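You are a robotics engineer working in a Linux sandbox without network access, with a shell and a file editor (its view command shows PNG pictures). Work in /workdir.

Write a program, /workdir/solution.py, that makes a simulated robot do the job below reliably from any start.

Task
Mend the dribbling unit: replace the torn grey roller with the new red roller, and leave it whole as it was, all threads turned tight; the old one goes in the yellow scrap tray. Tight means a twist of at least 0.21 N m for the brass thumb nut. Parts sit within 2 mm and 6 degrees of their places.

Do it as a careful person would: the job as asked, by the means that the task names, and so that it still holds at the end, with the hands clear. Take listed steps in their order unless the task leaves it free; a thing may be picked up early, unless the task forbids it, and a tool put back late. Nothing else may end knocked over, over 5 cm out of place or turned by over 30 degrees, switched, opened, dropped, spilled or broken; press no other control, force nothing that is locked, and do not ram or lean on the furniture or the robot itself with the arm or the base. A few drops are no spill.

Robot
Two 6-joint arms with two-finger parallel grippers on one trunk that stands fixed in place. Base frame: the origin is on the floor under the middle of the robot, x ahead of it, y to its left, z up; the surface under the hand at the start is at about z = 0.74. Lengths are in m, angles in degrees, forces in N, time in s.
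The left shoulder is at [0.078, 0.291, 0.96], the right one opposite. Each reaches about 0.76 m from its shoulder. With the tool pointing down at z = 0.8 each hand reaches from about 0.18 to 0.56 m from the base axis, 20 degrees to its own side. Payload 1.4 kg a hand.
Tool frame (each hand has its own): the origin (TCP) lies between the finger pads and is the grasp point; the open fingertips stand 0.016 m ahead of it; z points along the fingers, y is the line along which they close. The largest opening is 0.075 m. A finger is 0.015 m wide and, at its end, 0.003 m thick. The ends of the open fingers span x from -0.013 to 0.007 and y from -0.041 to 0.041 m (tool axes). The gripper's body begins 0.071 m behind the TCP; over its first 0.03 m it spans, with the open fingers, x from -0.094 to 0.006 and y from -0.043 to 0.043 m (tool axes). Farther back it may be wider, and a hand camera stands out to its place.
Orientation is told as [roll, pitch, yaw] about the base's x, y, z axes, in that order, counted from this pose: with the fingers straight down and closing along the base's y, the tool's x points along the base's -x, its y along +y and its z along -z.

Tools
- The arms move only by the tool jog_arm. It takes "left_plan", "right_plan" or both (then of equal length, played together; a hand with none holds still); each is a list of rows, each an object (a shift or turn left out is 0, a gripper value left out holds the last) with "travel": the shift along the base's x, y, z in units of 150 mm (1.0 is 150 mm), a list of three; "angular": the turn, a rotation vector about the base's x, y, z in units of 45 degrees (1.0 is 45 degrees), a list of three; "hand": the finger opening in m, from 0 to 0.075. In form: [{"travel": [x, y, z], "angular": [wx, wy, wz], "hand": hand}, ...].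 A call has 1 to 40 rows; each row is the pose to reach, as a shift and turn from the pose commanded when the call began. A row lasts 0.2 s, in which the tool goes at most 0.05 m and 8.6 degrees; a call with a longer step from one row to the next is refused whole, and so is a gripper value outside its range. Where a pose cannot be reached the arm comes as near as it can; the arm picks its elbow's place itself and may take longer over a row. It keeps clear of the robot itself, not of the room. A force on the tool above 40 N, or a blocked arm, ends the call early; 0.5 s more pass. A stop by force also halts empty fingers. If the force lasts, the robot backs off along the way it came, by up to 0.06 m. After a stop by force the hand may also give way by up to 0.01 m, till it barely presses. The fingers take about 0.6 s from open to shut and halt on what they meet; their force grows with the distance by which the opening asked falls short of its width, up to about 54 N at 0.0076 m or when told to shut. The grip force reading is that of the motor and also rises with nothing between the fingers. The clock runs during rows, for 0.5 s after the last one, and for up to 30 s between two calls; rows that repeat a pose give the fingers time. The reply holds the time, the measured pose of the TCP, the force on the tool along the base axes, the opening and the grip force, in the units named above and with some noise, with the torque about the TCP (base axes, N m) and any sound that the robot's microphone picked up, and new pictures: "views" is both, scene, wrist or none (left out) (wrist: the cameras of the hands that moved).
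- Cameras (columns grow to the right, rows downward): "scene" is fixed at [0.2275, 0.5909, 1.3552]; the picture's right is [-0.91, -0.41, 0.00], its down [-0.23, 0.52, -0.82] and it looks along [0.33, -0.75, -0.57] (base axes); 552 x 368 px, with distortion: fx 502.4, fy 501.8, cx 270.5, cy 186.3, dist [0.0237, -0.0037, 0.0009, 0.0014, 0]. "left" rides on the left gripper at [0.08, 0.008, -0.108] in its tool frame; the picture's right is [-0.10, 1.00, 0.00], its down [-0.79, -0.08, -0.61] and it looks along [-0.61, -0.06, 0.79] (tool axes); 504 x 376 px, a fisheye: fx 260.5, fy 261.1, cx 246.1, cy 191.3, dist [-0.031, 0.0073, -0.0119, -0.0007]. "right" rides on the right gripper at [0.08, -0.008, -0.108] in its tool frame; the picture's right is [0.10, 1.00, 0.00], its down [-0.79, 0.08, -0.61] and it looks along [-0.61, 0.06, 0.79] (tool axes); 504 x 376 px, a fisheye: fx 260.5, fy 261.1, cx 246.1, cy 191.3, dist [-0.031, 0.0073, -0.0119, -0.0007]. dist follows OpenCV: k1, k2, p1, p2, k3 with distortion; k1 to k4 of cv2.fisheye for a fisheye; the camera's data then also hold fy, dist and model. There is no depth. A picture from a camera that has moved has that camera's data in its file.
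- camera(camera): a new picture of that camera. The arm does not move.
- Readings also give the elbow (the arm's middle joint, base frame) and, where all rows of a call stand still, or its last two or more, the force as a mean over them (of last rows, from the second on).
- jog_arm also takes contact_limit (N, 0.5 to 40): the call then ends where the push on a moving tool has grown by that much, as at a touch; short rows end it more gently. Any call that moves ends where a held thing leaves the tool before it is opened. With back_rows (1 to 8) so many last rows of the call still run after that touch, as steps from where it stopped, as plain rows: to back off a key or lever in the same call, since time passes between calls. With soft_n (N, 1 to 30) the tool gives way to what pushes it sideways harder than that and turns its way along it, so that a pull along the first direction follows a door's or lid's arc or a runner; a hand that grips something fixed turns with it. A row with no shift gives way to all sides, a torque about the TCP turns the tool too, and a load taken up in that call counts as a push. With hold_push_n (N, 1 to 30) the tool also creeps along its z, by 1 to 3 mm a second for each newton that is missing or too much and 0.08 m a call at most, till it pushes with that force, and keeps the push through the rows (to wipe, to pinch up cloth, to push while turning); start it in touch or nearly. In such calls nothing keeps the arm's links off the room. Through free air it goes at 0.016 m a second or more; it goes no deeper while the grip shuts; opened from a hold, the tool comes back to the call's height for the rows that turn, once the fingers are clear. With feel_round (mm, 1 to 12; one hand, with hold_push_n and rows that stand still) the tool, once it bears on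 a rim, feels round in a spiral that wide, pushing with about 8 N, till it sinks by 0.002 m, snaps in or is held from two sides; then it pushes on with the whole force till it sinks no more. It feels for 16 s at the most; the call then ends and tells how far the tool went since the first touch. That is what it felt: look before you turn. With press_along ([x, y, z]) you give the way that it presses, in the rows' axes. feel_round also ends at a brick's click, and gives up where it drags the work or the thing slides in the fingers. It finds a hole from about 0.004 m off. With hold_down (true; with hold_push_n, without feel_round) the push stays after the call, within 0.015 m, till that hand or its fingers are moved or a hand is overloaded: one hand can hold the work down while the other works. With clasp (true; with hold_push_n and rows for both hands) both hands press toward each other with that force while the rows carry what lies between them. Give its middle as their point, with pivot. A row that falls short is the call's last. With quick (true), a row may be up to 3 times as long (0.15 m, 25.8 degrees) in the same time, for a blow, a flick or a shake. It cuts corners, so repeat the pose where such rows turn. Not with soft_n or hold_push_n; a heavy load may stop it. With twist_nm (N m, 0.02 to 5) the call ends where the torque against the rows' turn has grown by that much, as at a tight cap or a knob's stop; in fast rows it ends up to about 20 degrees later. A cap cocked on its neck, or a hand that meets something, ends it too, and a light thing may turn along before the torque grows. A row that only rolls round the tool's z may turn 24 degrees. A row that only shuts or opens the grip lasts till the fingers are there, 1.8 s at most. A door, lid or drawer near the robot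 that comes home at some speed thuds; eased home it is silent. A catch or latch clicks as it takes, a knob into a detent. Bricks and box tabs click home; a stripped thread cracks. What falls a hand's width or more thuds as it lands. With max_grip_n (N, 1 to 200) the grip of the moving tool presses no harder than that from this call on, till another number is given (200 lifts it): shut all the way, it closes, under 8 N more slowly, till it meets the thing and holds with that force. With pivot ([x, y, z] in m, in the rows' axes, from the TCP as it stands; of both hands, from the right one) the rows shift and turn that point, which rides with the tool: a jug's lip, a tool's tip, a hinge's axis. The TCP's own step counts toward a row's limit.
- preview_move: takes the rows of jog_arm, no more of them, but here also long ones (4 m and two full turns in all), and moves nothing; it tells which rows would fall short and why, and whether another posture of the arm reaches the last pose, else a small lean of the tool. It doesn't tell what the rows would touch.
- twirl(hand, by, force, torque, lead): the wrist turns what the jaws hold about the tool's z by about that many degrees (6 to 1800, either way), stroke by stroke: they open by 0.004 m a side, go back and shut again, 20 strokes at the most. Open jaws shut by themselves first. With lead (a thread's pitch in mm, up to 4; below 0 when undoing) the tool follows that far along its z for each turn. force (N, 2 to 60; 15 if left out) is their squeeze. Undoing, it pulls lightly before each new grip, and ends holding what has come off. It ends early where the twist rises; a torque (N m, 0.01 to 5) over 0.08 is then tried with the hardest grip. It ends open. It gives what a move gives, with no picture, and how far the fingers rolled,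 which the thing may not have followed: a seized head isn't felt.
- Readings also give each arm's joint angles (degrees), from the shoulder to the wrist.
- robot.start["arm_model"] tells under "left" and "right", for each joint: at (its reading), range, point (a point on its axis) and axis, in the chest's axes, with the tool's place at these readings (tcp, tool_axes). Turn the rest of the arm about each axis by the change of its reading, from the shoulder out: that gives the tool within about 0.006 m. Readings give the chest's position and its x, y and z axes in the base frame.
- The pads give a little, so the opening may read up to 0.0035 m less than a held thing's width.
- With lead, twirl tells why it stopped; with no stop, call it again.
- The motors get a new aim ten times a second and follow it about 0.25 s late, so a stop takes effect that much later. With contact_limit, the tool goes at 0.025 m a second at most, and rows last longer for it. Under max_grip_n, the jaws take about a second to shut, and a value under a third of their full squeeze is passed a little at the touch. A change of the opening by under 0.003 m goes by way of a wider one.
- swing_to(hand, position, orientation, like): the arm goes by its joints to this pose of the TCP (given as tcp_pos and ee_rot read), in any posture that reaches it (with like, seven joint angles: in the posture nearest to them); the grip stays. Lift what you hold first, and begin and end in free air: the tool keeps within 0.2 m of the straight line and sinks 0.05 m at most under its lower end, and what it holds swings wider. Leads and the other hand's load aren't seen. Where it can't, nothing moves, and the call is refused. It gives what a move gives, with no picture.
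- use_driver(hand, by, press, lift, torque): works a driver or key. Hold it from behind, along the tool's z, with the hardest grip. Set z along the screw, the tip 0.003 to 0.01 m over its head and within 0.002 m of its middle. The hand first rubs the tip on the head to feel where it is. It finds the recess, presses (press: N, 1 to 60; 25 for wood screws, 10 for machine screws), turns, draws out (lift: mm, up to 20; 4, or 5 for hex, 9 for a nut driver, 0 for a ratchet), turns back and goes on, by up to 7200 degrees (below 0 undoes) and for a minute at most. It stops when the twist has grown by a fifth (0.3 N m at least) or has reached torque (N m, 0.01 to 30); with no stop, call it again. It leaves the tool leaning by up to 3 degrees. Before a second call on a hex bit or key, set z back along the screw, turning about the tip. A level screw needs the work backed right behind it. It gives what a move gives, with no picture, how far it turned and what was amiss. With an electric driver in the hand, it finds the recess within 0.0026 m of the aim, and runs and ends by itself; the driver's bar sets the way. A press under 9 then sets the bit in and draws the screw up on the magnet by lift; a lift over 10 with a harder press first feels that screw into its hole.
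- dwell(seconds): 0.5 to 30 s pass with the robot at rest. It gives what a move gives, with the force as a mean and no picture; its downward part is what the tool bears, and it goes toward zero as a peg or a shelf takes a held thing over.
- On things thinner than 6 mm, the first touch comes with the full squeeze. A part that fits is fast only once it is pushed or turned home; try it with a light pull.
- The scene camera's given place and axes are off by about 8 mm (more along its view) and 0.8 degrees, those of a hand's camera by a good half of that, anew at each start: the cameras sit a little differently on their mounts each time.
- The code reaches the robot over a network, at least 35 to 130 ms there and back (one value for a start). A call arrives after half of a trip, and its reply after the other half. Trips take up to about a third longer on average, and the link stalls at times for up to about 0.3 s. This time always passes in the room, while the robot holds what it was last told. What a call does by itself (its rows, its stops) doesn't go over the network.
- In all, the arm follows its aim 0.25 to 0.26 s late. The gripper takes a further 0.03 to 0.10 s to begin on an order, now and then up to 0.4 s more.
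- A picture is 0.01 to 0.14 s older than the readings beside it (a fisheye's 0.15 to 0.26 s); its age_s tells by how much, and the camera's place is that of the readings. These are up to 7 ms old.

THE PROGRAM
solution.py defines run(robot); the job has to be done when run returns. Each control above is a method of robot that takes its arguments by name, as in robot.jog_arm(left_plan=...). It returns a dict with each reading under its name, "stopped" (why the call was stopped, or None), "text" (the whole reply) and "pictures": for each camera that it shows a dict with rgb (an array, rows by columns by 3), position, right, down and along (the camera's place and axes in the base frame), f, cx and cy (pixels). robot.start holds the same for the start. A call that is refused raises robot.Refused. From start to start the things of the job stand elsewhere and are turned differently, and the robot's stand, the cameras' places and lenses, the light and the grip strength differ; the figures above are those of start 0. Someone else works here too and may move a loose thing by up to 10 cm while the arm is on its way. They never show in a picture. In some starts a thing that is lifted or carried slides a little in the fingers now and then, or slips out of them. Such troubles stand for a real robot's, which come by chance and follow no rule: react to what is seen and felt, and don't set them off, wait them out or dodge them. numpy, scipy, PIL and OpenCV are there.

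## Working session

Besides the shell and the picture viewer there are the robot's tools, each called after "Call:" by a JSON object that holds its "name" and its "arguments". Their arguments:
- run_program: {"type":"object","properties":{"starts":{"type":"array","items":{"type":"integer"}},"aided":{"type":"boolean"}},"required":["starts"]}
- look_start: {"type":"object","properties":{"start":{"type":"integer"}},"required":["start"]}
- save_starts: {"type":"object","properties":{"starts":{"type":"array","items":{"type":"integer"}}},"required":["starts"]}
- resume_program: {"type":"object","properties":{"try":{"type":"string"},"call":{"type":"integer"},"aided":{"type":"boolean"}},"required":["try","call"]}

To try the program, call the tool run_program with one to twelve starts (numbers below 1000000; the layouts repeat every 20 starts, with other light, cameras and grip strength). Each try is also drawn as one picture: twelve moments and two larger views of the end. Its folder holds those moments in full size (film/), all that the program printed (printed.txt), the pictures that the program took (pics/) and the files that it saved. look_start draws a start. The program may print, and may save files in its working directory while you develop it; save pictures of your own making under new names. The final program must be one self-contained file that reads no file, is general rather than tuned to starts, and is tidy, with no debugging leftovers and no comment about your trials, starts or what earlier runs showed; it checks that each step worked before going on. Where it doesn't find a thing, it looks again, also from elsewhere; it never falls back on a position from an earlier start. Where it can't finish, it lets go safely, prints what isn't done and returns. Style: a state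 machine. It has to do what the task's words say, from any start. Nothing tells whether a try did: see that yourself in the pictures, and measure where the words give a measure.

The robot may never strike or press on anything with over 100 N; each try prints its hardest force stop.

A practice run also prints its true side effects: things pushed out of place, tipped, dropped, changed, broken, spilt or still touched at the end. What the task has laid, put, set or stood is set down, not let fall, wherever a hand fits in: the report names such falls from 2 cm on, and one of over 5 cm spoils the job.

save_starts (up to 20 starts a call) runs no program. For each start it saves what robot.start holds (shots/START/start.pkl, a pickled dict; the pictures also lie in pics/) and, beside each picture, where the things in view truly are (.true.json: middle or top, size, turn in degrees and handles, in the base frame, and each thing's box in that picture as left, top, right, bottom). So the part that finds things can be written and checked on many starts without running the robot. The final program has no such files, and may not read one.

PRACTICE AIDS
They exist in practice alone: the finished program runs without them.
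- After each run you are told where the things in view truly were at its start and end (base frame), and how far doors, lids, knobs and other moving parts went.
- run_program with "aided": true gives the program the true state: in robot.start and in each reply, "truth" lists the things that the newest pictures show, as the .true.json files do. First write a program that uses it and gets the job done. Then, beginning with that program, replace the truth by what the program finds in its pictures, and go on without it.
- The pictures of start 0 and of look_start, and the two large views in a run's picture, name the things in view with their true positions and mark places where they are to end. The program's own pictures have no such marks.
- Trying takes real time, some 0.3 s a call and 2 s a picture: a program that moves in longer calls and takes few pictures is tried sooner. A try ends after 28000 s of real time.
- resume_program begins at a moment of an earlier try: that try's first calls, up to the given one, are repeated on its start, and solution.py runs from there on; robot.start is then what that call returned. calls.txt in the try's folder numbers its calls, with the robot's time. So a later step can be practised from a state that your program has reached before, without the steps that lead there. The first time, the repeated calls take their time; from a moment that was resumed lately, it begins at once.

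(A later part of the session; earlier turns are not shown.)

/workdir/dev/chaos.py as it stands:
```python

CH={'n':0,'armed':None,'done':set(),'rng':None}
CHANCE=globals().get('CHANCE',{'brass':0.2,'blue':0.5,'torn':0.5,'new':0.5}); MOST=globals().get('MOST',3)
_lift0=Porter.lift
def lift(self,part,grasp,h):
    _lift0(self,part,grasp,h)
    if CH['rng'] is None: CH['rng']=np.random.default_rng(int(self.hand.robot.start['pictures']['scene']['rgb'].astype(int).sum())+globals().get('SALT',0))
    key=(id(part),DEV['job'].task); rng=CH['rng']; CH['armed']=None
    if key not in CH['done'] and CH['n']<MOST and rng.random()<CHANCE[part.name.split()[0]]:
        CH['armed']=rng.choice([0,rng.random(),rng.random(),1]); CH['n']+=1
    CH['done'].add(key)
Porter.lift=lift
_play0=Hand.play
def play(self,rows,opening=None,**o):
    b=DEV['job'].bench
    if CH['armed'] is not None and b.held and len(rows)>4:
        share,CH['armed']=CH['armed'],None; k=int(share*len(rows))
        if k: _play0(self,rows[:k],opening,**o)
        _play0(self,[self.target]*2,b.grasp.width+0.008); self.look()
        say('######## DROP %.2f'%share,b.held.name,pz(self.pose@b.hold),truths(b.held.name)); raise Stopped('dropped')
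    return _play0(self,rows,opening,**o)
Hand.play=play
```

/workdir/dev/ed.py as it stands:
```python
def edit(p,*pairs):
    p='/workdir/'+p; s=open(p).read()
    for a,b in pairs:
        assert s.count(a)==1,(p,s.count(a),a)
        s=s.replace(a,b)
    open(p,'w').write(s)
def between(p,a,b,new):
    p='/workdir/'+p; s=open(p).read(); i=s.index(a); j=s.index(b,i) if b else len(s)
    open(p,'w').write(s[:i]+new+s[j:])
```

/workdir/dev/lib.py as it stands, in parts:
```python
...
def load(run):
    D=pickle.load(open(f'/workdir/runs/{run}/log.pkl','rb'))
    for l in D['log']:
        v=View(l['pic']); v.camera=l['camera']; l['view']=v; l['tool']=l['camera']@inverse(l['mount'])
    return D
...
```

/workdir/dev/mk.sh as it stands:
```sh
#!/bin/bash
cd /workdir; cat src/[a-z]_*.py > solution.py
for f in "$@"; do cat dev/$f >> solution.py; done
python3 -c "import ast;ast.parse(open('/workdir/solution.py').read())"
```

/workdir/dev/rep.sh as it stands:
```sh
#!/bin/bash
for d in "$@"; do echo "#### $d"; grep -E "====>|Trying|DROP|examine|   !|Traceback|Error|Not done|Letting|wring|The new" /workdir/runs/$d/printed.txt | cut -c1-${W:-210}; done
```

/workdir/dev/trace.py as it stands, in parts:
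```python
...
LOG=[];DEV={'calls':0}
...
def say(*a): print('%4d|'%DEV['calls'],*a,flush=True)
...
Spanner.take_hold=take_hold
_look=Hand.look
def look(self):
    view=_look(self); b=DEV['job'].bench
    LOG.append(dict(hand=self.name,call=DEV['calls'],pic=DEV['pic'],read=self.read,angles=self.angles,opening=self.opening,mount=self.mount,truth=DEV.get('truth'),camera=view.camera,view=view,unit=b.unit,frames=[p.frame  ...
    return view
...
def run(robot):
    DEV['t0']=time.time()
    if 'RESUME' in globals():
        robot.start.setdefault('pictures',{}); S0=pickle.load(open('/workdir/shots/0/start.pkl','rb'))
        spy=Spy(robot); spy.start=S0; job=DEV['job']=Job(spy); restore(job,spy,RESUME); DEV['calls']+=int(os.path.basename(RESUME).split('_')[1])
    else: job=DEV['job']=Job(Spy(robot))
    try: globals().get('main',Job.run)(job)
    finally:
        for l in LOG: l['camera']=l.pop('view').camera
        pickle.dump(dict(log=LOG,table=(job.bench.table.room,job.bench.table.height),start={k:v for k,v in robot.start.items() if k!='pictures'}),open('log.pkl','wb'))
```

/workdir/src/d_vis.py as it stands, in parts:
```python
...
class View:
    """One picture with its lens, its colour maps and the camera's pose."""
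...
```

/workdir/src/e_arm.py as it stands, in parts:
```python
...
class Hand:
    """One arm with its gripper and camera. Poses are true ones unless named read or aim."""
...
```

```bash
cd /workdir; ls -la runs | tail -6; ls runs/028* 2>/dev/null | head -30; free -m; df -h /workdir /tmp | cat; ps aux --sort=-rss | head -8 | cut -c1-200
```

```text
drwxr-xr-x  4 agent agent 4096 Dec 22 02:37 027_start5
drwxr-xr-x  4 agent agent 4096 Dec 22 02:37 027_start7
drwxr-xr-x  4 agent agent 4096 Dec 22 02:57 028_start10
drwxr-xr-x  4 agent agent 4096 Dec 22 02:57 028_start12
drwxr-xr-x  4 agent agent 4096 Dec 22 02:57 028_start18
drwxr-xr-x  4 agent agent 4096 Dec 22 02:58 028_start19
runs/028_start10:
ck_029_REMOVE_NUT.pkl
ck_117_REMOVE_NUT.pkl
ck_197_RECOVER.pkl
ck_207_REMOVE_BRIDGE.pkl
ck_230_SCRAP_OLD.pkl
ck_253_FIT_NEW.pkl
ck_268_RECOVER.pkl
ck_278_FIT_NEW.pkl
ck_301_FIT_NEW.pkl
ck_342_FIT_BRIDGE.pkl
ck_357_RECOVER.pkl
ck_367_FIT_BRIDGE.pkl
pics
printed.txt
solution.py

runs/028_start12:
ck_029_REMOVE_NUT.pkl
ck_118_REMOVE_NUT.pkl
ck_206_REMOVE_BRIDGE.pkl
ck_221_RECOVER.pkl
ck_231_SCRAP_OLD.pkl
ck_245_RECOVER.pkl
ck_255_SCRAP_OLD.pkl
ck_278_FIT_NEW.pkl
ck_310_FIT_BRIDGE.pkl
ck_336_FIT_NUT.pkl
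ck_362_FIT_NUT.pkl
pics
               total        used        free      shared  buff/cache   available
Mem:            3987         353        3561          13         293        3633
Swap:              0           0           0
Filesystem      Size  Used Avail Use% Mounted on
/dev/vda        252G  3.3G   78G   5% /
/dev/vda        252G  3.3G   78G   5% /
USER       PID %CPU %MEM    VSZ   RSS TTY      STAT START   TIME COMMAND
root         1  0.4  0.3  68448 14108 ?        S<Ll Dec21   2:11 /process_api --firecracker-init --addr 0.0.0.0:2024 --max-ws-buffer-size 32768 --block-local-connections --log-vsock-port 5002 --contro
agent     6431  0.0  0.1   7112  4228 ?        R    03:10   0:00 ps aux --sort=-rss
agent      444  0.0  0.0   6156  3452 ?        Ss   Dec21   0:01 bash /dev/fd/3
agent     6420  0.0  0.0   6156  3444 ?        S    03:10   0:00 bash /dev/fd/3
agent     6433  0.0  0.0   7696  3384 ?        S    03:10   0:00 cut -c1-200
agent     6432  0.0  0.0   7696  3244 ?        S    03:10   0:00 head -8
```

```bash
cd /workdir; dmesg 2>/dev/null | tail -5 | cut -c1-200; for d in runs/028_*; do ls -l --time-style=full-iso $d/printed.txt | cut -c25-; tail -2 $d/printed.txt | cut -c1-160; grep -c learn $d/printed.txt; done; W=170 dev/rep.sh 028_start10 028_start12 028_start18 028_start19
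```

```text
 35431 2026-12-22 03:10:02.793600500 +0000 runs/028_start10/printed.txt
 381|     refit c4 0.61 m0.73 (522 -53 832.2 y2 t0) [0.1 0.0 -0.0 -0.1 -0.1 0.1]
 382|   creep r (513 -51 847.4 y3 t29) lag [-2.4 0.6 -3.2] o51.0 F[-3.7 -3.1 -0.7] Tz-0.01 682s
63
 31030 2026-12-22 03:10:02.849600501 +0000 runs/028_start12/printed.txt
 398|   stroke 121  h3.3 l (500 101 817.8 y-88 t30) lag [0.1 1.2 -1.2] o26.0 F[1.8 -0.7 0.1] Tz0.05 [425 281 747] y125 t0 [507  98 806] y-122 t0 11s
 401|   stroke 121  h3.0 l (500 100 816.8 y-88 t30) lag [0.1 0.5 -1.8] o26.8 F[-3.5 1.0 -4.1] Tz-0.02 [425 281 747] y125 t0 [507  98 806] y117 t0 687s
63
 34023 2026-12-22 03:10:02.793600500 +0000 runs/028_start18/printed.txt
 379|     refit c5 0.61 m0.69 (508 -3 813.8 y-60 t0) [0.0 -0.2 -0.1 0.0 0.1 0.0]
 380|   rise l (508 3 841.1 y-59 t30) lag [1.0 0.8 -0.1] o26.0 F[-0.1 -1.3 -2.2] Tz-0.04 682s
63
 34322 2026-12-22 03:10:03.673600530 +0000 runs/028_start19/printed.txt
 373|     learn l 0.58 n364 [1.8 -0.9 0.9 0.4 0.5 0.4]
 373|     refit c5 0.69 m0.77 (527 50 830.5 y-25 t0) [0.8 -0.4 -0.4 -0.2 -0.5 -0.0]
62
#### 028_start10
   0| ==========> SURVEY 0s
  29| ==========> REMOVE_NUT 93s
 117| ==========> REMOVE_NUT 271s
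 197| ######## DROP 0.53 brass thumb nut (423 18 806.2 y0 t0) [432 -11 748] y-76 t11 [ 386 -105  747] y115 t0
Trying to take the thumb nuts off: dropped
 197| ==========> RECOVER 443s
 207|   examine True [450.3 -10.2 740.0] (446 -15 741.5 y-0 t13) [432 -11 748] y-76 t11 [ 386 -105  747] y115 t0 32s
 207| ==========> REMOVE_BRIDGE 480s
 230| ==========> SCRAP_OLD 534s
 253| ==========> FIT_NEW 588s
 268| ######## DROP 0.00 new red roller (425 127 782.9 y-175 t1) [418 133 753] y93 t2
Trying to fit the new roller: dropped
 268| ==========> RECOVER 623s
 278|   examine True [425.9 120.5 740.0] (425 129 752.5 y-174 t1) [418 133 753] y93 t2 36s
 278| ==========> FIT_NEW 665s
 301| ==========> FIT_NEW 713s
 337|    ! jog_arm ['stopped in row 5 (right hand): it sank and bears again, or is held from two sides; the commanded pose is now the measured one']
 342| ==========> FIT_BRIDGE 801s
 357| ######## DROP 0.57 blue clamp bridge (447 -21 819.8 y0 t1) [390  -8 757] y-81 t13
Trying to put the bridge back: dropped
 357| ==========> RECOVER 824s
 367|   examine True [424.6 -11.4 740.0] (421 -11 749.7 y10 t12) [390  -8 757] y-81 t13 56s
 367| ==========> FIT_BRIDGE 884s
#### 028_start12
   0| ==========> SURVEY 0s
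  29| ==========> REMOVE_NUT 117s
 118| ==========> REMOVE_NUT 296s
 206| ==========> REMOVE_BRIDGE 476s
 221| ######## DROP 1.00 blue clamp bridge (362 268 772.6 y-0 t1) [347 264 751] y-88 t0
Trying to take the bridge off: dropped
 221| ==========> RECOVER 506s
 231|   examine True [360.7 268.4 740.0] (362 269 741.9 y-0 t0) [347 264 751] y-88 t0 52s
 231| ==========> SCRAP_OLD 563s
 245| ######## DROP 0.00 torn grey roller (469 150 808.2 y-3 t17) [476 150 778] y-90 t36
Trying to put the torn roller in the tray: dropped
 245| ==========> RECOVER 601s
 255|   examine True [469.0 150.0 792.0] (472 146 775.1 y-3 t0) [476 150 778] y-90 t36 23s
 255| ==========> SCRAP_OLD 628s
 278| ==========> FIT_NEW 678s
 305|    ! jog_arm ['stopped in row 5 (left hand): it sank and bears again, or is held from two sides; the commanded pose is now the measured one']
 310| ==========> FIT_BRIDGE 740s
 336| ==========> FIT_NUT 789s
 362| ==========> FIT_NUT 835s
#### 028_start18
   0| ==========> SURVEY 0s
  29| ==========> REMOVE_NUT 116s
 108| ######## DROP 0.00 brass thumb nut (509 -4 832.9 y-0 t0) [507 102 803] y-90 t0 [507  -2 809] y129 t0
Trying to take the thumb nuts off: dropped
 108| ==========> RECOVER 278s
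 118|   examine True [510.0 -4.0 810.8] (510 -4 801.8 y0 t0) [507 102 803] y-90 t0 [507  -2 809] y129 t0 28s
 118| ==========> REMOVE_NUT 311s
 152| ==========> REMOVE_NUT 376s
 241| ==========> REMOVE_BRIDGE 566s
 256| ######## DROP 1.00 blue clamp bridge (326 51 773.5 y0 t0) [312  50 751] y-86 t0
Trying to take the bridge off: dropped
 256| ==========> RECOVER 598s
 266|   examine True [327.0 49.5 740.0] (330 49 741.3 y4 t1) [312  50 751] y-86 t0 57s
 266| ==========> SCRAP_OLD 660s
 282| ######## DROP 0.92 torn grey roller (502 -200 802.6 y-1 t0) [ 501 -195  757] y-91 t1
Trying to put the torn roller in the tray: dropped
 282| ==========> RECOVER 703s
 292|   examine True [502.1 -199.5 756.7] (503 -198 754.4 y-1 t0) [ 501 -195  757] y-91 t1 32s
 292| ==========> FIT_NEW 739s
 320| ==========> FIT_BRIDGE 803s
 359| ==========> FIT_NUT 880s
#### 028_start19
   0| ==========> SURVEY 0s
  29| ==========> REMOVE_NUT 113s
 118| ==========> REMOVE_NUT 291s
 206| ==========> REMOVE_BRIDGE 471s
 221| ######## DROP 0.20 blue clamp bridge (520 105 834.4 y5 t2) [419 134 756] y-105 t7
Trying to take the bridge off: dropped
 221| ==========> RECOVER 501s
 231|   examine False [520.4 104.8 801.4] (520 105 834.4 y5 t2) [419 134 756] y-105 t7 14s
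 240|   examine True [446.6 128.0 740.0] (447 127 746.7 y-10 t7) [419 134 756] y-105 t7 65s
 240| ==========> SCRAP_OLD 591s
 256| ######## DROP 1.00 torn grey roller (533 -143 790.1 y4 t0) [ 499 -144  757] y-91 t18
Trying to put the torn roller in the tray: dropped
 256| ==========> RECOVER 635s
 266|   examine True [533.1 -143.4 756.9] (536 -141 754.9 y5 t1) [ 499 -144  757] y-91 t18 36s
 266| ==========> FIT_NEW 676s
 282| ######## DROP 1.00 new red roller (306 164 788.0 y-30 t0) [300 179 753] y-125 t11
Trying to fit the new roller: dropped
 282| ==========> RECOVER 714s
 292|   examine True [312.6 173.9 740.0] (307 164 751.3 y-30 t1) [300 179 753] y-125 t11 36s
 292| ==========> FIT_NEW 756s
 331| ==========> FIT_BRIDGE 827s
 354|    ! jog_arm ['stopped in row 5 (left hand): it sank and bears again, or is held from two sides; the commanded pose is now the measured one']
 359| ==========> FIT_NUT 900s
```

```bash
cd /workdir/dev && python3 - <<'E'
from ed import *
edit('dev/trace.py',
("    view=_look(self); b=DEV['job'].bench\n","    flush(); view=_look(self); b=DEV['job'].bench\n"),
("_look=Hand.look\n","def flush():\n    if LOG and 'view' in LOG[-1]: LOG[-1]['camera']=LOG[-1].pop('view').camera\n_look=Hand.look\n"),
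("        for l in LOG: l['camera']=l.pop('view').camera\n","        flush(); import resource; say('maxrss MB',resource.getrusage(resource.RUSAGE_SELF).ru_maxrss//1024,'cpu',time.process_time())\n"))
from lib import *
v=View(pickle.load(open('/workdir/shots/0/start.pkl','rb'))['pictures']['left'])
def size(o): return o.nbytes if isinstance(o,np.ndarray) else sum(map(size,o.values())) if isinstance(o,dict) else sum(map(size,o)) if isinstance(o,list) else 0
print(size(vars(v))/1e6,'MB a view')
E
./mk.sh trace.py chaos.py
```

```text
12.128448 MB a view
```

Call:
{"name": "run_program", "arguments": {"starts": [1,3,11,15,17,14], "aided": true}}

```text
start 1: the program ran to its end; ended at 1308 s after 584 calls; force stops 0; side effects: none; picture: runs/029_start1/film.png
truly, at the start (base frame, m): new red roller middle [0.426, 0.097, 0.753], turned 125.0 degrees; blue clamp bridge middle [0.541, 0.1, 0.797], turned -90.0 degrees; brass thumb nut middle [0.557, 0.152, 0.803], turned -90.0 degrees; brass thumb nut middle [0.557, 0.048, 0.803], turned -90.0 degrees; torn grey roller middle [0.526, 0.1, 0.778], turned -90.0 degrees; yellow scrap tray top [0.55, -0.16, 0.744], turned -90.0 degrees; sponge middle [0.29, 0.32, 0.756]; yellow scrap tray middle [0.55, -0.16, 0.757], turned -90.0 degrees; orange ball middle [0.54, 0.45, 0.765], turned -90.0 degrees
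truly, at the end (base frame, m): new red roller middle [0.526, 0.1, 0.778], turned -90.0 degrees; blue clamp bridge middle [0.542, 0.099, 0.797], turned -90.0 degrees; brass thumb nut middle [0.557, 0.152, 0.803], turned 66.0 degrees; brass thumb nut middle [0.557, 0.048, 0.803], turned -141.0 degrees; torn grey roller middle [0.552, -0.146, 0.757], turned -91.0 degrees; yellow scrap tray top [0.55, -0.16, 0.744], turned -90.0 degrees; sponge middle [0.29, 0.32, 0.756]; orange ball middle [0.54, 0.45, 0.765], turned -90.0 degrees; yellow scrap tray middle [0.55, -0.16, 0.757], turned -90.0 degrees
9) lag [-0.8 2.6 -1.0] o26.1 F[-4.6 -0.3 0.4] Tz0.03 [557 152 804] y-45 t0 [557  48 803] y-141 t0 7s
 556|   stroke 121  h0.3 l (553 154 815.0 y-78 t29) lag [-0.7 2.3 -0.9] o27.0 F[-6.7 -0.1 1.0] Tz0.04 [557 152 803] y-166 t0 [557  48 803] y-141 t0 7s
 559|    ! jog_arm ['stopped in row 12 (left hand): the torque grew by the amount asked; the commanded pose is now the measured one']
 560|   stroke 113 STOP h0.0 l (553 150 814.9 y-69 t30) lag [0.4 0.5 -0.0] o26.2 F[-5.7 0.6 -1.1] Tz0.08 [557 152 803] y79 t0 [557  48 803] y-141 t0 12s
 567|   wring 0.48 0 4 33 29 36 47 52 l (551 145 815.1 y22 t30) lag [0.3 0.5 -0.2] o26.3 F[3.3 -2.0 0.2] Tz0.52 [557 152 803] y66 t0 [557  48 803] y-141 t0 9s
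 570|   rise l (550 145 846.1 y20 t30) lag [0.1 0.0 1.4] o38.3 F[3.5 -2.2 -0.9] Tz-0.01 1s
 570| ==========> INSPECT 1126s
 571|   travel l (537 94 874.5 y-52 t22) lag [0.7 -1.3 -0.5] o75.0 F[2.0 -0.5 1.0] Tz-0.01 2s
 573|     learn l 0.51 n404 [-0.4 1.2 1.0 -0.3 -0.5 -0.1]
 574|   travel l (536 94 873.7 y9 t22) lag [-0.2 -0.6 -1.3] o75.0 F[7.8 -2.8 0.5] Tz-0.02 1s
 576|     learn l 0.50 n460 [0.1 1.5 0.2 -0.2 -0.1 -0.0]
 576|     refit c5 0.47 m0.60 (551 42 795.6 y-2 t0) [-0.3 0.0 -0.4 0.2 0.0 -0.0]
 576|     refit c5 0.46 m0.56 (551 43 795.6 y-2 t0) [-0.1 0.1 -0.4 0.1 0.2 0.0]
 576|     refit c5 0.43 m0.51 (555 147 795.5 y-2 t0) [-0.1 0.1 -0.5 0.0 -0.0 -0.0]
 576|     refit c5 0.49 m0.60 (555 147 795.6 y-2 t1) [-0.1 0.2 -0.4 -0.2 0.5 -0.0]
 576|     refit c4 0.53 m0.53 (554 93 785.5 y-2 t1) [0.7 -1.3 -0.5 -0.2 -0.5 -0.1]
 576|     refit c4 0.51 m0.53 (554 94 785.7 y-2 t0) [0.6 -0.6 -0.3 -0.1 -0.0 -0.0]
 576|     refit c6 0.55 m0.57 (523 95 776.5 y-2 t0) [0.3 -0.1 -1.5 0.2 -0.0 -0.4]
 576|     refit c6 0.60 m0.60 (523 96 775.8 y-2 t1) [1.0 0.9 -2.2 0.6 -0.0 0.1]
 577|   travel l (237 360 969.0 y-0 t5) lag [-3.2 0.2 -1.0] o75.0 F[1.3 0.4 -0.1] Tz0.05 3s
 578|   travel r (541 -152 851.4 y-37 t22) lag [-0.3 -1.0 1.4] o75.1 F[1.2 0.7 0.7] Tz0.00 2s
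 581|   travel r (542 -153 849.9 y24 t22) lag [1.0 -1.6 -0.1] o75.1 F[2.3 1.1 -0.5] Tz-0.04 2s
 583|     learn r 0.58 n289 [0.1 -0.3 1.5 -0.3 -0.1 0.0]
 583|     refit c3 0.26 m0.32 (540 -152 750.7 y-5 t4) [-1.3 -1.1 -3.0 -3.9 0.2 -2.2]
 583|     refit c3 0.28 m0.34 (542 -151 753.8 y-2 t1) [1.1 0.0 0.1 0.7 -0.0 0.8]
 584|   travel r (238 -362 971.6 y-0 t5) lag [-2.3 -2.0 1.6] o75.1 F[1.5 -0.1 1.2] Tz-0.03 3s
The new roller is in, both thumb nuts are tight and the torn roller lies in the tray.
 584| maxrss MB 228 cpu 150.615392817

start 3: the program ran to its end; ended at 1561 s after 725 calls; force stops 0; side effects: none; picture: runs/029_start3/film.png
truly, at the start (base frame, m): new red roller middle [0.57, 0.22, 0.753], turned 141.0 degrees; blue clamp bridge middle [0.491, 0.05, 0.797], turned -90.0 degrees; brass thumb nut middle [0.507, 0.102, 0.803], turned -90.0 degrees; brass thumb nut middle [0.507, -0.002, 0.803], turned -90.0 degrees; torn grey roller middle [0.476, 0.05, 0.778], turned -90.0 degrees; yellow scrap tray top [0.5, -0.21, 0.744], turned -90.0 degrees; sponge middle [0.24, 0.27, 0.756]; yellow scrap tray middle [0.5, -0.21, 0.757], turned -90.0 degrees; orange ball middle [0.49, 0.4, 0.765], turned -90.0 degrees
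truly, at the end (base frame, m): new red roller middle [0.476, 0.05, 0.778], turned -90.0 degrees; blue clamp bridge middle [0.491, 0.051, 0.797], turned -90.0 degrees; brass thumb nut middle [0.507, 0.102, 0.803], turned 10.0 degrees; brass thumb nut middle [0.507, -0.002, 0.803], turned 15.0 degrees; torn grey roller middle [0.497, -0.192, 0.757], turned -90.0 degrees; yellow scrap tray top [0.5, -0.21, 0.744], turned -90.0 degrees; sponge middle [0.24, 0.27, 0.756]; orange ball middle [0.49, 0.4, 0.765], turned -90.0 degrees; yellow scrap tray middle [0.5, -0.21, 0.757], turned -90.0 degrees; oil can middle [0.64, -0.45, 0.833], turned 60.0 degrees
w by the amount asked; the commanded pose is now the measured one']
 682|   stroke 6 STOP h0.0 l (502 99 814.7 y28 t30) lag [-0.3 1.0 0.2] o26.6 F[3.0 -2.3 2.6] Tz0.17 [507 102 803] y48 t0 [507  -2 803] y13 t0 7s
 688|   wring 0.42 1 3 45 45 35 16 l (503 101 814.9 y14 t31) lag [1.8 0.6 -0.4] o26.2 F[5.5 -2.5 -1.4] Tz0.16 [507 102 803] y48 t0 [507  -2 803] y13 t0 8s
 704|   wring 0.28 1 -3 19 21 23 24 17 21 20 22 26 22 27 27 23 28 l (502 104 814.6 y-27 t30) lag [0.3 0.5 -0.6] o25.7 F[1.8 -2.6 -4.2] Tz0.28 [507 102 803] y10 t0 [507  -2 803] y13 t0 25s
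 708|   wring 0.59 1 14 69 73 l (502 103 814.5 y-2 t30) lag [1.4 0.9 -0.8] o26.6 F[0.5 -2.8 -0.8] Tz0.73 [507 102 803] y9 t0 [507  -2 803] y13 t0 6s
 711|   rise l (502 102 843.9 y-6 t30) lag [0.6 -0.3 -0.6] o37.5 F[1.8 0.1 -1.7] Tz-0.02 1s
 711| ==========> INSPECT 1435s
 712|   travel l (489 50 875.8 y-67 t22) lag [0.9 0.2 0.8] o75.0 F[-6.1 2.7 -0.9] Tz-0.01 2s
 714|     learn l 0.57 n409 [0.5 0.6 0.7 -0.3 -0.2 0.1]
 715|   travel l (488 50 873.7 y-6 t22) lag [0.4 0.2 -1.3] o75.0 F[2.9 -0.2 -1.2] Tz0.06 2s
 717|     learn l 0.57 n497 [1.7 -0.2 -0.2 0.2 0.4 0.4]
 717|     refit c5 0.66 m0.77 (504 -3 796.0 y-1 t1) [0.0 -0.1 -0.0 0.3 0.4 0.0]
 717|     refit c5 0.58 m0.68 (504 -3 795.7 y-1 t1) [-0.1 -0.6 -0.3 0.5 0.7 0.0]
 717|     refit c5 0.50 m0.57 (506 101 795.8 y-1 t0) [-0.1 -0.3 -0.2 -0.1 -0.2 -0.0]
 717|     refit c5 0.52 m0.60 (506 101 796.0 y-1 t0) [-0.2 -0.5 -0.0 0.2 0.4 0.0]
 717|     refit c4 0.56 m0.57 (505 50 786.6 y-1 t1) [0.2 0.3 0.6 0.2 -0.7 -0.1]
 717|     refit c4 0.64 m0.65 (505 49 785.9 y-2 t0) [0.3 0.1 -0.1 -0.1 0.1 -0.4]
 717|     refit c6 0.57 m0.60 (474 50 777.5 y-1 t1) [-0.2 -0.0 -0.5 0.6 -0.0 0.1]
 717|     refit c6 0.66 m0.67 (475 49 775.7 y-1 t0) [1.0 -0.5 -2.3 0.1 -0.0 0.3]
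 718|   travel l (238 359 969.5 y-0 t5) lag [-2.3 -0.7 -0.5] o75.0 F[2.3 0.1 1.8] Tz-0.02 4s
 719|   travel r (493 -197 850.3 y-56 t22) lag [2.7 -0.0 0.3] o74.9 F[-3.9 -1.8 0.1] Tz0.02 2s
 722|   travel r (490 -198 849.0 y5 t22) lag [-0.8 -0.4 -1.0] o74.9 F[5.0 0.8 0.4] Tz-0.05 1s
 724|     learn r 0.63 n307 [0.6 2.3 -0.1 0.1 0.1 0.2]
 724|     refit c3 0.39 m0.46 (489 -197 754.2 y-1 t1) [-1.4 0.5 -2.4 -0.7 0.0 -0.1]
 724|     refit c3 0.43 m0.50 (492 -193 754.8 y-2 t0) [1.5 4.0 -1.8 -0.2 0.0 -0.5]
 725|   travel r (237 -359 969.2 y-0 t4) lag [-3.0 0.9 -0.8] o74.9 F[0.6 0.4 -0.7] Tz-0.04 3s
The new roller is in, both thumb nuts are tight and the torn roller lies in the tray.
 725| maxrss MB 250 cpu 227.644853616

start 11: the program ran to its end; ended at 543 s after 252 calls; force stops 0; side effects: none; picture: runs/029_start11/film.png
truly, at the start (base frame, m): new red roller middle [0.585, 0.136, 0.753], turned -86.0 degrees; blue clamp bridge middle [0.491, 0.1, 0.797], turned -90.0 degrees; brass thumb nut middle [0.507, 0.152, 0.803], turned -90.0 degrees; brass thumb nut middle [0.507, 0.048, 0.803], turned -90.0 degrees; torn grey roller middle [0.476, 0.1, 0.778], turned -90.0 degrees; yellow scrap tray top [0.5, -0.16, 0.744], turned -90.0 degrees; sponge middle [0.24, 0.32, 0.756]; yellow scrap tray middle [0.5, -0.16, 0.757], turned -90.0 degrees; orange ball middle [0.49, 0.45, 0.765], turned -90.0 degrees
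truly, at the end (base frame, m): new red roller middle [0.585, 0.136, 0.753], turned -86.0 degrees; blue clamp bridge middle [0.312, 0.099, 0.751], turned -90.0 degrees; brass thumb nut middle [0.386, 0.16, 0.747], turned 120.0 degrees; brass thumb nut middle [0.386, 0.04, 0.747], turned 119.0 degrees; torn grey roller middle [0.476, 0.1, 0.778], turned -90.0 degrees; yellow scrap tray top [0.5, -0.16, 0.744], turned -90.0 degrees; sponge middle [0.24, 0.32, 0.756]; orange ball middle [0.49, 0.45, 0.765], turned -90.0 degrees; yellow scrap tray middle [0.5, -0.16, 0.757], turned -90.0 degrees
rees)"]
Trying to take the bridge off: left hand out of reach, approached as far as the arm can
 228| ==========> RECOVER 479s
 230|    ! jog_arm ["left hand out of reach, approached as far as the arm can: row 1 (row 1: the arm would meet the robot's body; short by 0.005 m and 1.0 degrees)"]
Trying to take the bridge off: left hand out of reach, approached as far as the arm can
 231| ==========> RECOVER 480s
 233|    ! jog_arm ["left hand out of reach, approached as far as the arm can: row 1 (row 1: the arm would meet the robot's body; short by 0.004 m and 0.0 degrees)"]
Trying to take the bridge off: left hand out of reach, approached as far as the arm can
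 234| ==========> RECOVER 482s
 236|    ! jog_arm ["left hand out of reach, approached as far as the arm can: row 1 (row 1: the arm would meet the robot's body; short by 0.004 m and 0.0 degrees)"]
Trying to take the bridge off: left hand out of reach, approached as far as the arm can
 237| ==========> RECOVER 483s
 239|    ! jog_arm ["left hand out of reach, approached as far as the arm can: row 2 (row 2: the arm would meet the robot's body; short by 0.007 m and 0.0 degrees)"]
Trying to take the bridge off: left hand out of reach, approached as far as the arm can
 240| ==========> RECOVER 485s
 242|    ! jog_arm ["left hand out of reach, approached as far as the arm can: row 1 (row 1: the arm would meet the robot's body; short by 0.006 m and 1.0 degrees)"]
Trying to take the bridge off: left hand out of reach, approached as far as the arm can
 243| ==========> RECOVER 486s
 245|    ! jog_arm ["left hand out of reach, approached as far as the arm can: row 1 (row 1: the arm would meet the robot's body; short by 0.005 m and 1.0 degrees)"]
Trying to take the bridge off: left hand out of reach, approached as far as the arm can
 246| ==========> RECOVER 488s
 248|    ! jog_arm ["left hand out of reach, approached as far as the arm can: row 1 (row 1: the arm would meet the robot's body; short by 0.004 m and 0.0 degrees)"]
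Trying to take the bridge off: left hand out of reach, approached as far as the arm can
 249| ==========> RECOVER 489s
 251|   rise l (319 93 856.3 y0 t31) lag [-0.1 -0.2 1.3] o74.0 F[2.9 -1.5 -0.4] Tz-0.03 1s
 252|   travel l (240 360 969.8 y-0 t5) lag [-0.3 -0.3 -0.2] o74.0 F[-2.5 -0.7 -1.1] Tz0.00 2s
Not done: take the bridge off; put the torn roller in the tray; fit the new roller; put the bridge back; screw the thumb nuts on tight; look the unit over
 252| maxrss MB 220 cpu 60.032065003

start 15: the program ran to its end; ended at 1548 s after 733 calls; force stops 0; side effects: none; picture: runs/029_start15/film.png
truly, at the start (base frame, m): new red roller middle [0.59, 0.359, 0.753], turned -167.0 degrees; blue clamp bridge middle [0.491, 0.15, 0.797], turned -90.0 degrees; brass thumb nut middle [0.507, 0.202, 0.803], turned -90.0 degrees; brass thumb nut middle [0.507, 0.098, 0.803], turned -90.0 degrees; torn grey roller middle [0.476, 0.15, 0.778], turned -90.0 degrees; yellow scrap tray top [0.5, -0.11, 0.744], turned -90.0 degrees; sponge middle [0.24, 0.37, 0.756]; yellow scrap tray middle [0.5, -0.11, 0.757], turned -90.0 degrees; orange ball middle [0.49, 0.5, 0.765], turned -90.0 degrees
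truly, at the end (base frame, m): new red roller middle [0.476, 0.15, 0.778], turned -90.0 degrees; blue clamp bridge middle [0.492, 0.149, 0.797], turned -90.0 degrees; brass thumb nut middle [0.507, 0.202, 0.803], turned 114.0 degrees; brass thumb nut middle [0.507, 0.098, 0.803], turned -13.0 degrees; torn grey roller middle [0.497, -0.092, 0.757], turned -55.0 degrees; yellow scrap tray top [0.5, -0.11, 0.744], turned -90.0 degrees; sponge middle [0.24, 0.37, 0.756]; orange ball middle [0.49, 0.5, 0.765], turned -90.0 degrees; yellow scrap tray middle [0.5, -0.11, 0.757], turned -90.0 degrees
Tz0.05 [507 202 804] y10 t0 [507  98 803] y-14 t0 12s
 703|   stroke 121  h0.3 l (509 211 814.7 y-67 t29) lag [-0.3 1.4 -1.2] o26.1 F[-6.6 0.0 0.7] Tz0.03 [507 202 803] y-110 t0 [507  98 803] y-14 t0 7s
 706|   stroke 122  h0.0 l (510 209 814.7 y-68 t31) lag [0.6 -0.9 -0.9] o26.9 F[-6.1 0.1 -0.2] Tz-0.11 [507 202 803] y121 t0 [507  98 803] y-14 t0 10s
 709|    ! jog_arm ['stopped in row 3 (left hand): the torque grew by the amount asked; the commanded pose is now the measured one']
 710|   stroke 3 STOP h0.0 l (509 203 814.6 y52 t30) lag [-0.1 0.6 -0.0] o26.0 F[4.1 -1.2 2.0] Tz0.05 [507 202 803] y123 t0 [507  98 803] y-14 t0 7s
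 717|   wring 0.46 1 4 10 12 15 45 61 l (506 203 814.6 y34 t30) lag [-1.2 0.6 -0.6] o26.7 F[2.6 -2.3 -0.1] Tz0.61 [507 202 803] y114 t0 [507  98 803] y-13 t0 11s
 720|   rise l (506 202 844.6 y31 t30) lag [-0.4 -0.0 -0.4] o37.5 F[3.5 -1.3 -0.4] Tz-0.01 1s
 720| ==========> INSPECT 1452s
 721|   travel l (498 151 875.5 y-75 t22) lag [-0.1 -0.7 0.5] o74.6 F[5.0 -1.1 -0.3] Tz0.00 2s
 723|     learn l 0.43 n291 [-0.3 -0.9 0.6 0.1 -0.2 -0.0]
 724|   travel l (498 152 874.6 y-14 t22) lag [0.5 0.2 -0.4] o74.6 F[-0.2 1.0 -1.4] Tz0.02 2s
 726|     learn l 0.50 n420 [0.3 0.7 0.2 -0.3 -0.0 -0.1]
 726|     refit c5 0.50 m0.63 (518 101 795.8 y4 t0) [-0.2 0.1 -0.2 0.2 0.2 0.0]
 726|     refit c5 0.49 m0.60 (518 101 795.7 y4 t0) [-0.1 0.0 -0.3 0.1 0.2 -0.0]
 726|     refit c5 0.42 m0.50 (511 205 795.3 y4 t0) [0.1 -0.2 -0.7 -0.3 0.2 -0.0]
 726|     refit c5 0.45 m0.54 (511 205 795.6 y4 t0) [0.1 0.4 -0.4 0.0 0.3 -0.0]
 726|     refit c4 0.34 m0.35 (515 153 786.9 y4 t1) [0.6 -0.5 0.9 0.5 -0.9 0.3]
 726|     refit c4 0.58 m0.58 (515 153 785.7 y4 t1) [0.7 -0.6 -0.3 -0.7 -0.3 -0.2]
 726|     refit c6 0.52 m0.55 (483 151 777.1 y4 t0) [-0.4 -0.2 -0.9 0.3 0.0 -0.1]
 726|     refit c6 0.63 m0.64 (485 151 775.7 y3 t0) [0.9 -0.0 -2.3 -0.1 -0.0 -0.8]
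 727|   travel l (512 -60 851.8 y-69 t39) lag [2.4 -1.6 1.8] o74.6 F[-4.1 3.0 -0.3] Tz0.03 3s
 730|   travel l (484 -89 848.7 y-8 t38) lag [-0.7 0.4 -1.3] o74.6 F[5.1 -4.7 -0.3] Tz0.01 1s
 732|     learn l 0.56 n130 [0.3 -1.2 0.5 0.1 0.4 0.3]
 732|     refit c3 0.31 m0.38 (520 -93 757.8 y39 t1) [-4.0 2.8 1.2 0.4 0.4 1.0]
 732|     refit c3 0.17 m0.25 (524 -95 759.2 y41 t2) [-0.2 0.9 2.5 2.8 2.3 3.2]
 733|   travel l (239 359 971.6 y-0 t5) lag [-0.9 -0.6 1.6] o74.6 F[-2.4 -0.7 -0.6] Tz0.02 3s
The new roller is in, both thumb nuts are tight and the torn roller lies in the tray.
 733| maxrss MB 258 cpu 243.136474685

start 17: the program ran to its end; ended at 1332 s after 639 calls; force stops 0; side effects: none; picture: runs/029_start17/film.png
truly, at the start (base frame, m): new red roller middle [0.383, -0.001, 0.753], turned -99.0 degrees; blue clamp bridge middle [0.491, -0.05, 0.797], turned -90.0 degrees; brass thumb nut middle [0.507, 0.002, 0.803], turned -90.0 degrees; brass thumb nut middle [0.507, -0.102, 0.803], turned -90.0 degrees; torn grey roller middle [0.476, -0.05, 0.778], turned -90.0 degrees; yellow scrap tray top [0.5, -0.31, 0.744], turned -90.0 degrees; orange ball middle [0.49, 0.3, 0.765], turned -90.0 degrees; sponge middle [0.24, 0.17, 0.756]; yellow scrap tray middle [0.5, -0.31, 0.757], turned -90.0 degrees
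truly, at the end (base frame, m): new red roller middle [0.476, -0.05, 0.778], turned -90.0 degrees; blue clamp bridge middle [0.491, -0.05, 0.797], turned -90.0 degrees; brass thumb nut middle [0.507, 0.002, 0.803], turned -14.0 degrees; brass thumb nut middle [0.507, -0.102, 0.803], turned 68.0 degrees; torn grey roller middle [0.501, -0.291, 0.757], turned -90.0 degrees; yellow scrap tray top [0.5, -0.31, 0.744], turned -90.0 degrees; sponge middle [0.24, 0.17, 0.756]; orange ball middle [0.49, 0.3, 0.765], turned -90.0 degrees; yellow scrap tray middle [0.5, -0.31, 0.757], turned -90.0 degrees
68 t0 8s
 597|   wring 0.09 7 6 13 15 15 8 16 11 13 r (527 -2 814.5 y61 t29) lag [-1.5 -0.8 -0.8] o26.6 F[2.5 1.3 -0.4] Tz0.13 [507   2 803] y29 t0 [ 507 -102  803] y68 t0 16s
 600|    ! jog_arm ['stopped in row 2 (right hand): the torque grew by the amount asked; the commanded pose is now the measured one']
 601|   stroke 3 STOP h0.0 r (531 -2 814.1 y87 t30) lag [-0.3 0.2 0.1] o27.0 F[-0.4 0.4 1.2] Tz-0.03 [507   2 803] y25 t0 [ 507 -102  803] y68 t0 5s
 617|   wring 0.25 4 0 16 16 15 20 11 24 16 22 22 22 20 27 24 18 r (525 -0 814.1 y40 t30) lag [-2.3 -0.1 -1.2] o26.9 F[5.4 3.6 -1.3] Tz0.18 [507   2 803] y-14 t0 [ 507 -102  803] y68 t0 24s
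 623|   wring 0.52 2 0 24 28 47 76 r (530 2 815.3 y61 t31) lag [1.5 3.2 0.0] o25.6 F[8.2 2.4 -0.8] Tz0.76 [507   2 803] y-14 t0 [ 507 -102  803] y68 t0 7s
 626|   rise r (532 1 848.0 y57 t31) lag [1.1 0.0 2.0] o37.6 F[0.3 1.0 -1.0] Tz-0.05 1s
 626| ==========> INSPECT 1252s
 627|   travel r (517 -51 874.1 y-7 t22) lag [-1.9 -1.1 -0.9] o74.7 F[6.5 3.7 0.3] Tz-0.05 1s
 629|     learn r 0.62 n556 [-0.3 0.7 -0.2 -0.1 0.1 -0.2]
 630|   travel r (518 -50 873.2 y54 t22) lag [-0.1 0.2 -1.8] o74.7 F[6.0 3.4 0.2] Tz-0.02 1s
 632|     learn r 0.59 n491 [-1.4 1.4 -0.2 0.2 -0.4 0.2]
 632|     refit c5 0.64 m0.72 (539 -100 795.9 y5 t0) [-0.4 -0.0 -0.1 0.1 0.4 0.0]
 632|     refit c5 0.58 m0.64 (539 -101 796.2 y5 t0) [-0.4 -0.1 0.2 -0.2 -0.0 0.0]
 632|     refit c5 0.60 m0.67 (531 3 795.9 y5 t1) [-0.3 0.0 -0.1 -0.1 0.5 -0.0]
 632|     refit c5 0.64 m0.74 (531 3 796.2 y5 t0) [-0.2 -0.3 0.2 0.1 -0.0 0.0]
 632|     refit c4 0.62 m0.63 (536 -49 785.9 y5 t1) [0.2 -0.3 -0.1 -0.5 0.0 -0.0]
 632|     refit c4 0.54 m0.56 (536 -48 786.2 y5 t1) [0.3 0.1 0.2 0.2 -1.0 0.4]
 632|     refit c6 0.64 m0.65 (506 -50 776.3 y5 t0) [1.1 0.6 -1.7 0.4 0.0 0.3]
 632|     refit c6 0.68 m0.69 (505 -50 777.2 y4 t1) [0.4 0.7 -0.8 -1.4 -0.1 -0.8]
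 633|   travel r (548 -293 850.2 y-67 t22) lag [-0.5 -1.9 0.2] o74.7 F[-2.5 -1.0 -0.8] Tz0.01 2s
 636|   travel r (548 -291 849.9 y-6 t22) lag [-0.5 0.3 -0.1] o74.7 F[5.2 0.7 -1.1] Tz0.02 1s
 638|     learn r 0.68 n254 [-0.3 2.4 2.3 -0.2 -0.1 0.4]
 638|     refit c3 0.43 m0.49 (549 -293 754.7 y5 t1) [0.1 -2.6 -3.2 0.8 0.1 0.1]
 638|     refit c3 0.40 m0.47 (550 -291 756.9 y5 t0) [1.7 -0.3 -0.9 1.0 0.1 0.5]
 639|   travel r (240 -361 968.7 y0 t5) lag [-0.1 -1.0 -1.3] o74.7 F[-1.2 1.7 -1.1] Tz-0.02 3s
The new roller is in, both thumb nuts are tight and the torn roller lies in the tray.
 639| maxrss MB 247 cpu 171.79548536

start 14: the program ran to its end; ended at 788 s after 334 calls; force stops 0; side effects: none; picture: runs/029_start14/film.png
truly, at the start (base frame, m): new red roller middle [0.566, 0.228, 0.753], turned -132.0 degrees; blue clamp bridge middle [0.491, 0.05, 0.797], turned -90.0 degrees; brass thumb nut middle [0.507, 0.102, 0.803], turned -90.0 degrees; brass thumb nut middle [0.507, -0.002, 0.803], turned -90.0 degrees; torn grey roller middle [0.476, 0.05, 0.778], turned -90.0 degrees; yellow scrap tray top [0.5, -0.21, 0.744], turned -90.0 degrees; sponge middle [0.24, 0.27, 0.756]; yellow scrap tray middle [0.5, -0.21, 0.757], turned -90.0 degrees; orange ball middle [0.49, 0.4, 0.765], turned -90.0 degrees
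truly, at the end (base frame, m): new red roller middle [0.642, 0.118, 0.753], turned -97.0 degrees; blue clamp bridge middle [0.309, 0.044, 0.751], turned -88.0 degrees; brass thumb nut middle [0.387, 0.104, 0.747], turned 128.0 degrees; brass thumb nut middle [0.388, -0.016, 0.747], turned 107.0 degrees; torn grey roller middle [0.499, -0.191, 0.757], turned -90.0 degrees; yellow scrap tray top [0.5, -0.21, 0.744], turned -90.0 degrees; sponge middle [0.24, 0.27, 0.756]; orange ball middle [0.49, 0.4, 0.765], turned -90.0 degrees; yellow scrap tray middle [0.5, -0.21, 0.757], turned -90.0 degrees; oil can middle [0.64, -0.45, 0.833], turned 60.0 degrees
rn l 0.57 n237 [-1.0 -1.4 -1.1 -0.1 0.1 -0.3]
 315|   travel l (485 50 873.3 y-6 t22) lag [-0.5 0.8 -1.7] o74.9 F[6.8 -4.0 0.0] Tz0.01 1s
 317|     learn l 0.63 n343 [0.2 0.1 -0.1 0.1 -0.1 -0.0]
 317| ==========> FIT_NEW 708s
 317|   merits [-inf, -inf] 0s
 317|   merits [14.0, 15.0] 0s
 317|   merits [-inf, -inf] 2s
 317|   merits [-inf, -inf] 0s
Trying to fit the new roller: no hand can take the new red roller as it lies
 317| ==========> RECOVER 711s
 319|   rise l (485 50 873.6 y-6 t22) lag [-0.6 0.8 -1.3] o74.9 F[4.6 -3.1 -0.7] Tz0.01 0s
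 319| ==========> FIT_NEW 713s
 319|   merits [-inf, -inf] 0s
 319|   merits [14.0, 15.0] 0s
 319|   merits [-inf, -inf] 1s
 319|   merits [-inf, -inf] 0s
Trying to fit the new roller: no hand can take the new red roller as it lies
 319| ==========> RECOVER 716s
 321|   rise l (485 50 873.8 y-6 t22) lag [-0.4 0.9 -1.1] o74.9 F[3.8 -2.1 1.1] Tz0.00 1s
 321| ==========> FIT_NEW 718s
 321|   merits [-inf, -inf] 0s
 321|   merits [14.0, 15.0] 0s
 321|   merits [-inf, -inf] 1s
 321|   merits [-inf, -inf] 0s
Trying to fit the new roller: no hand can take the new red roller as it lies
 321| ==========> RECOVER 721s
 323|   rise l (485 50 874.0 y-6 t22) lag [-0.3 0.9 -0.9] o74.9 F[2.4 -2.3 -0.4] Tz0.02 1s
 324|   travel l (484 49 873.5 y-71 t22) lag [-1.3 0.4 -1.5] o74.9 F[-1.0 0.1 -0.8] Tz0.03 2s
 326|     learn l 0.59 n248 [-0.4 -0.6 0.2 0.1 0.0 -0.0]
 327|   travel l (485 49 873.6 y-10 t22) lag [-0.5 -0.0 -1.4] o74.9 F[6.1 -3.0 0.2] Tz-0.01 2s
 329|     learn l 0.65 n346 [0.0 0.1 0.1 -0.1 0.0 0.0]
 329| ==========> FIT_NEW 731s
 329|   merits [-inf, -inf] 0s
 329|   merits [14.0, 15.0] 0s
 329|   merits [-inf, -inf] 1s
 329|   merits [-inf, -inf] 0s
Trying to fit the new roller: no hand can take the new red roller as it lies
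 329| ==========> RECOVER 735s
 331|   rise l (485 49 874.0 y-10 t22) lag [-0.7 -0.0 -1.1] o74.9 F[5.4 -2.9 -0.8] Tz-0.03 0s
 331| ==========> FIT_NEW 737s
 331|   merits [-inf, -inf] 0s
 331|   merits [14.0, 15.0] 0s
 331|   merits [-inf, -inf] 1s
 331|   merits [-inf, -inf] 0s
Trying to fit the new roller: no hand can take the new red roller as it lies
 331| ==========> RECOVER 741s
 333|   rise l (485 49 874.3 y-10 t22) lag [-0.7 0.1 -0.8] o74.9 F[2.6 -0.8 -1.1] Tz0.03 1s
 334|   travel l (238 360 969.8 y-0 t5) lag [-2.0 0.2 -0.2] o74.9 F[1.3 0.9 -0.1] Tz-0.01 2s
Not done: fit the new roller; put the bridge back; screw the thumb nuts on tight; look the unit over
 334| maxrss MB 247 cpu 148.63570169
```

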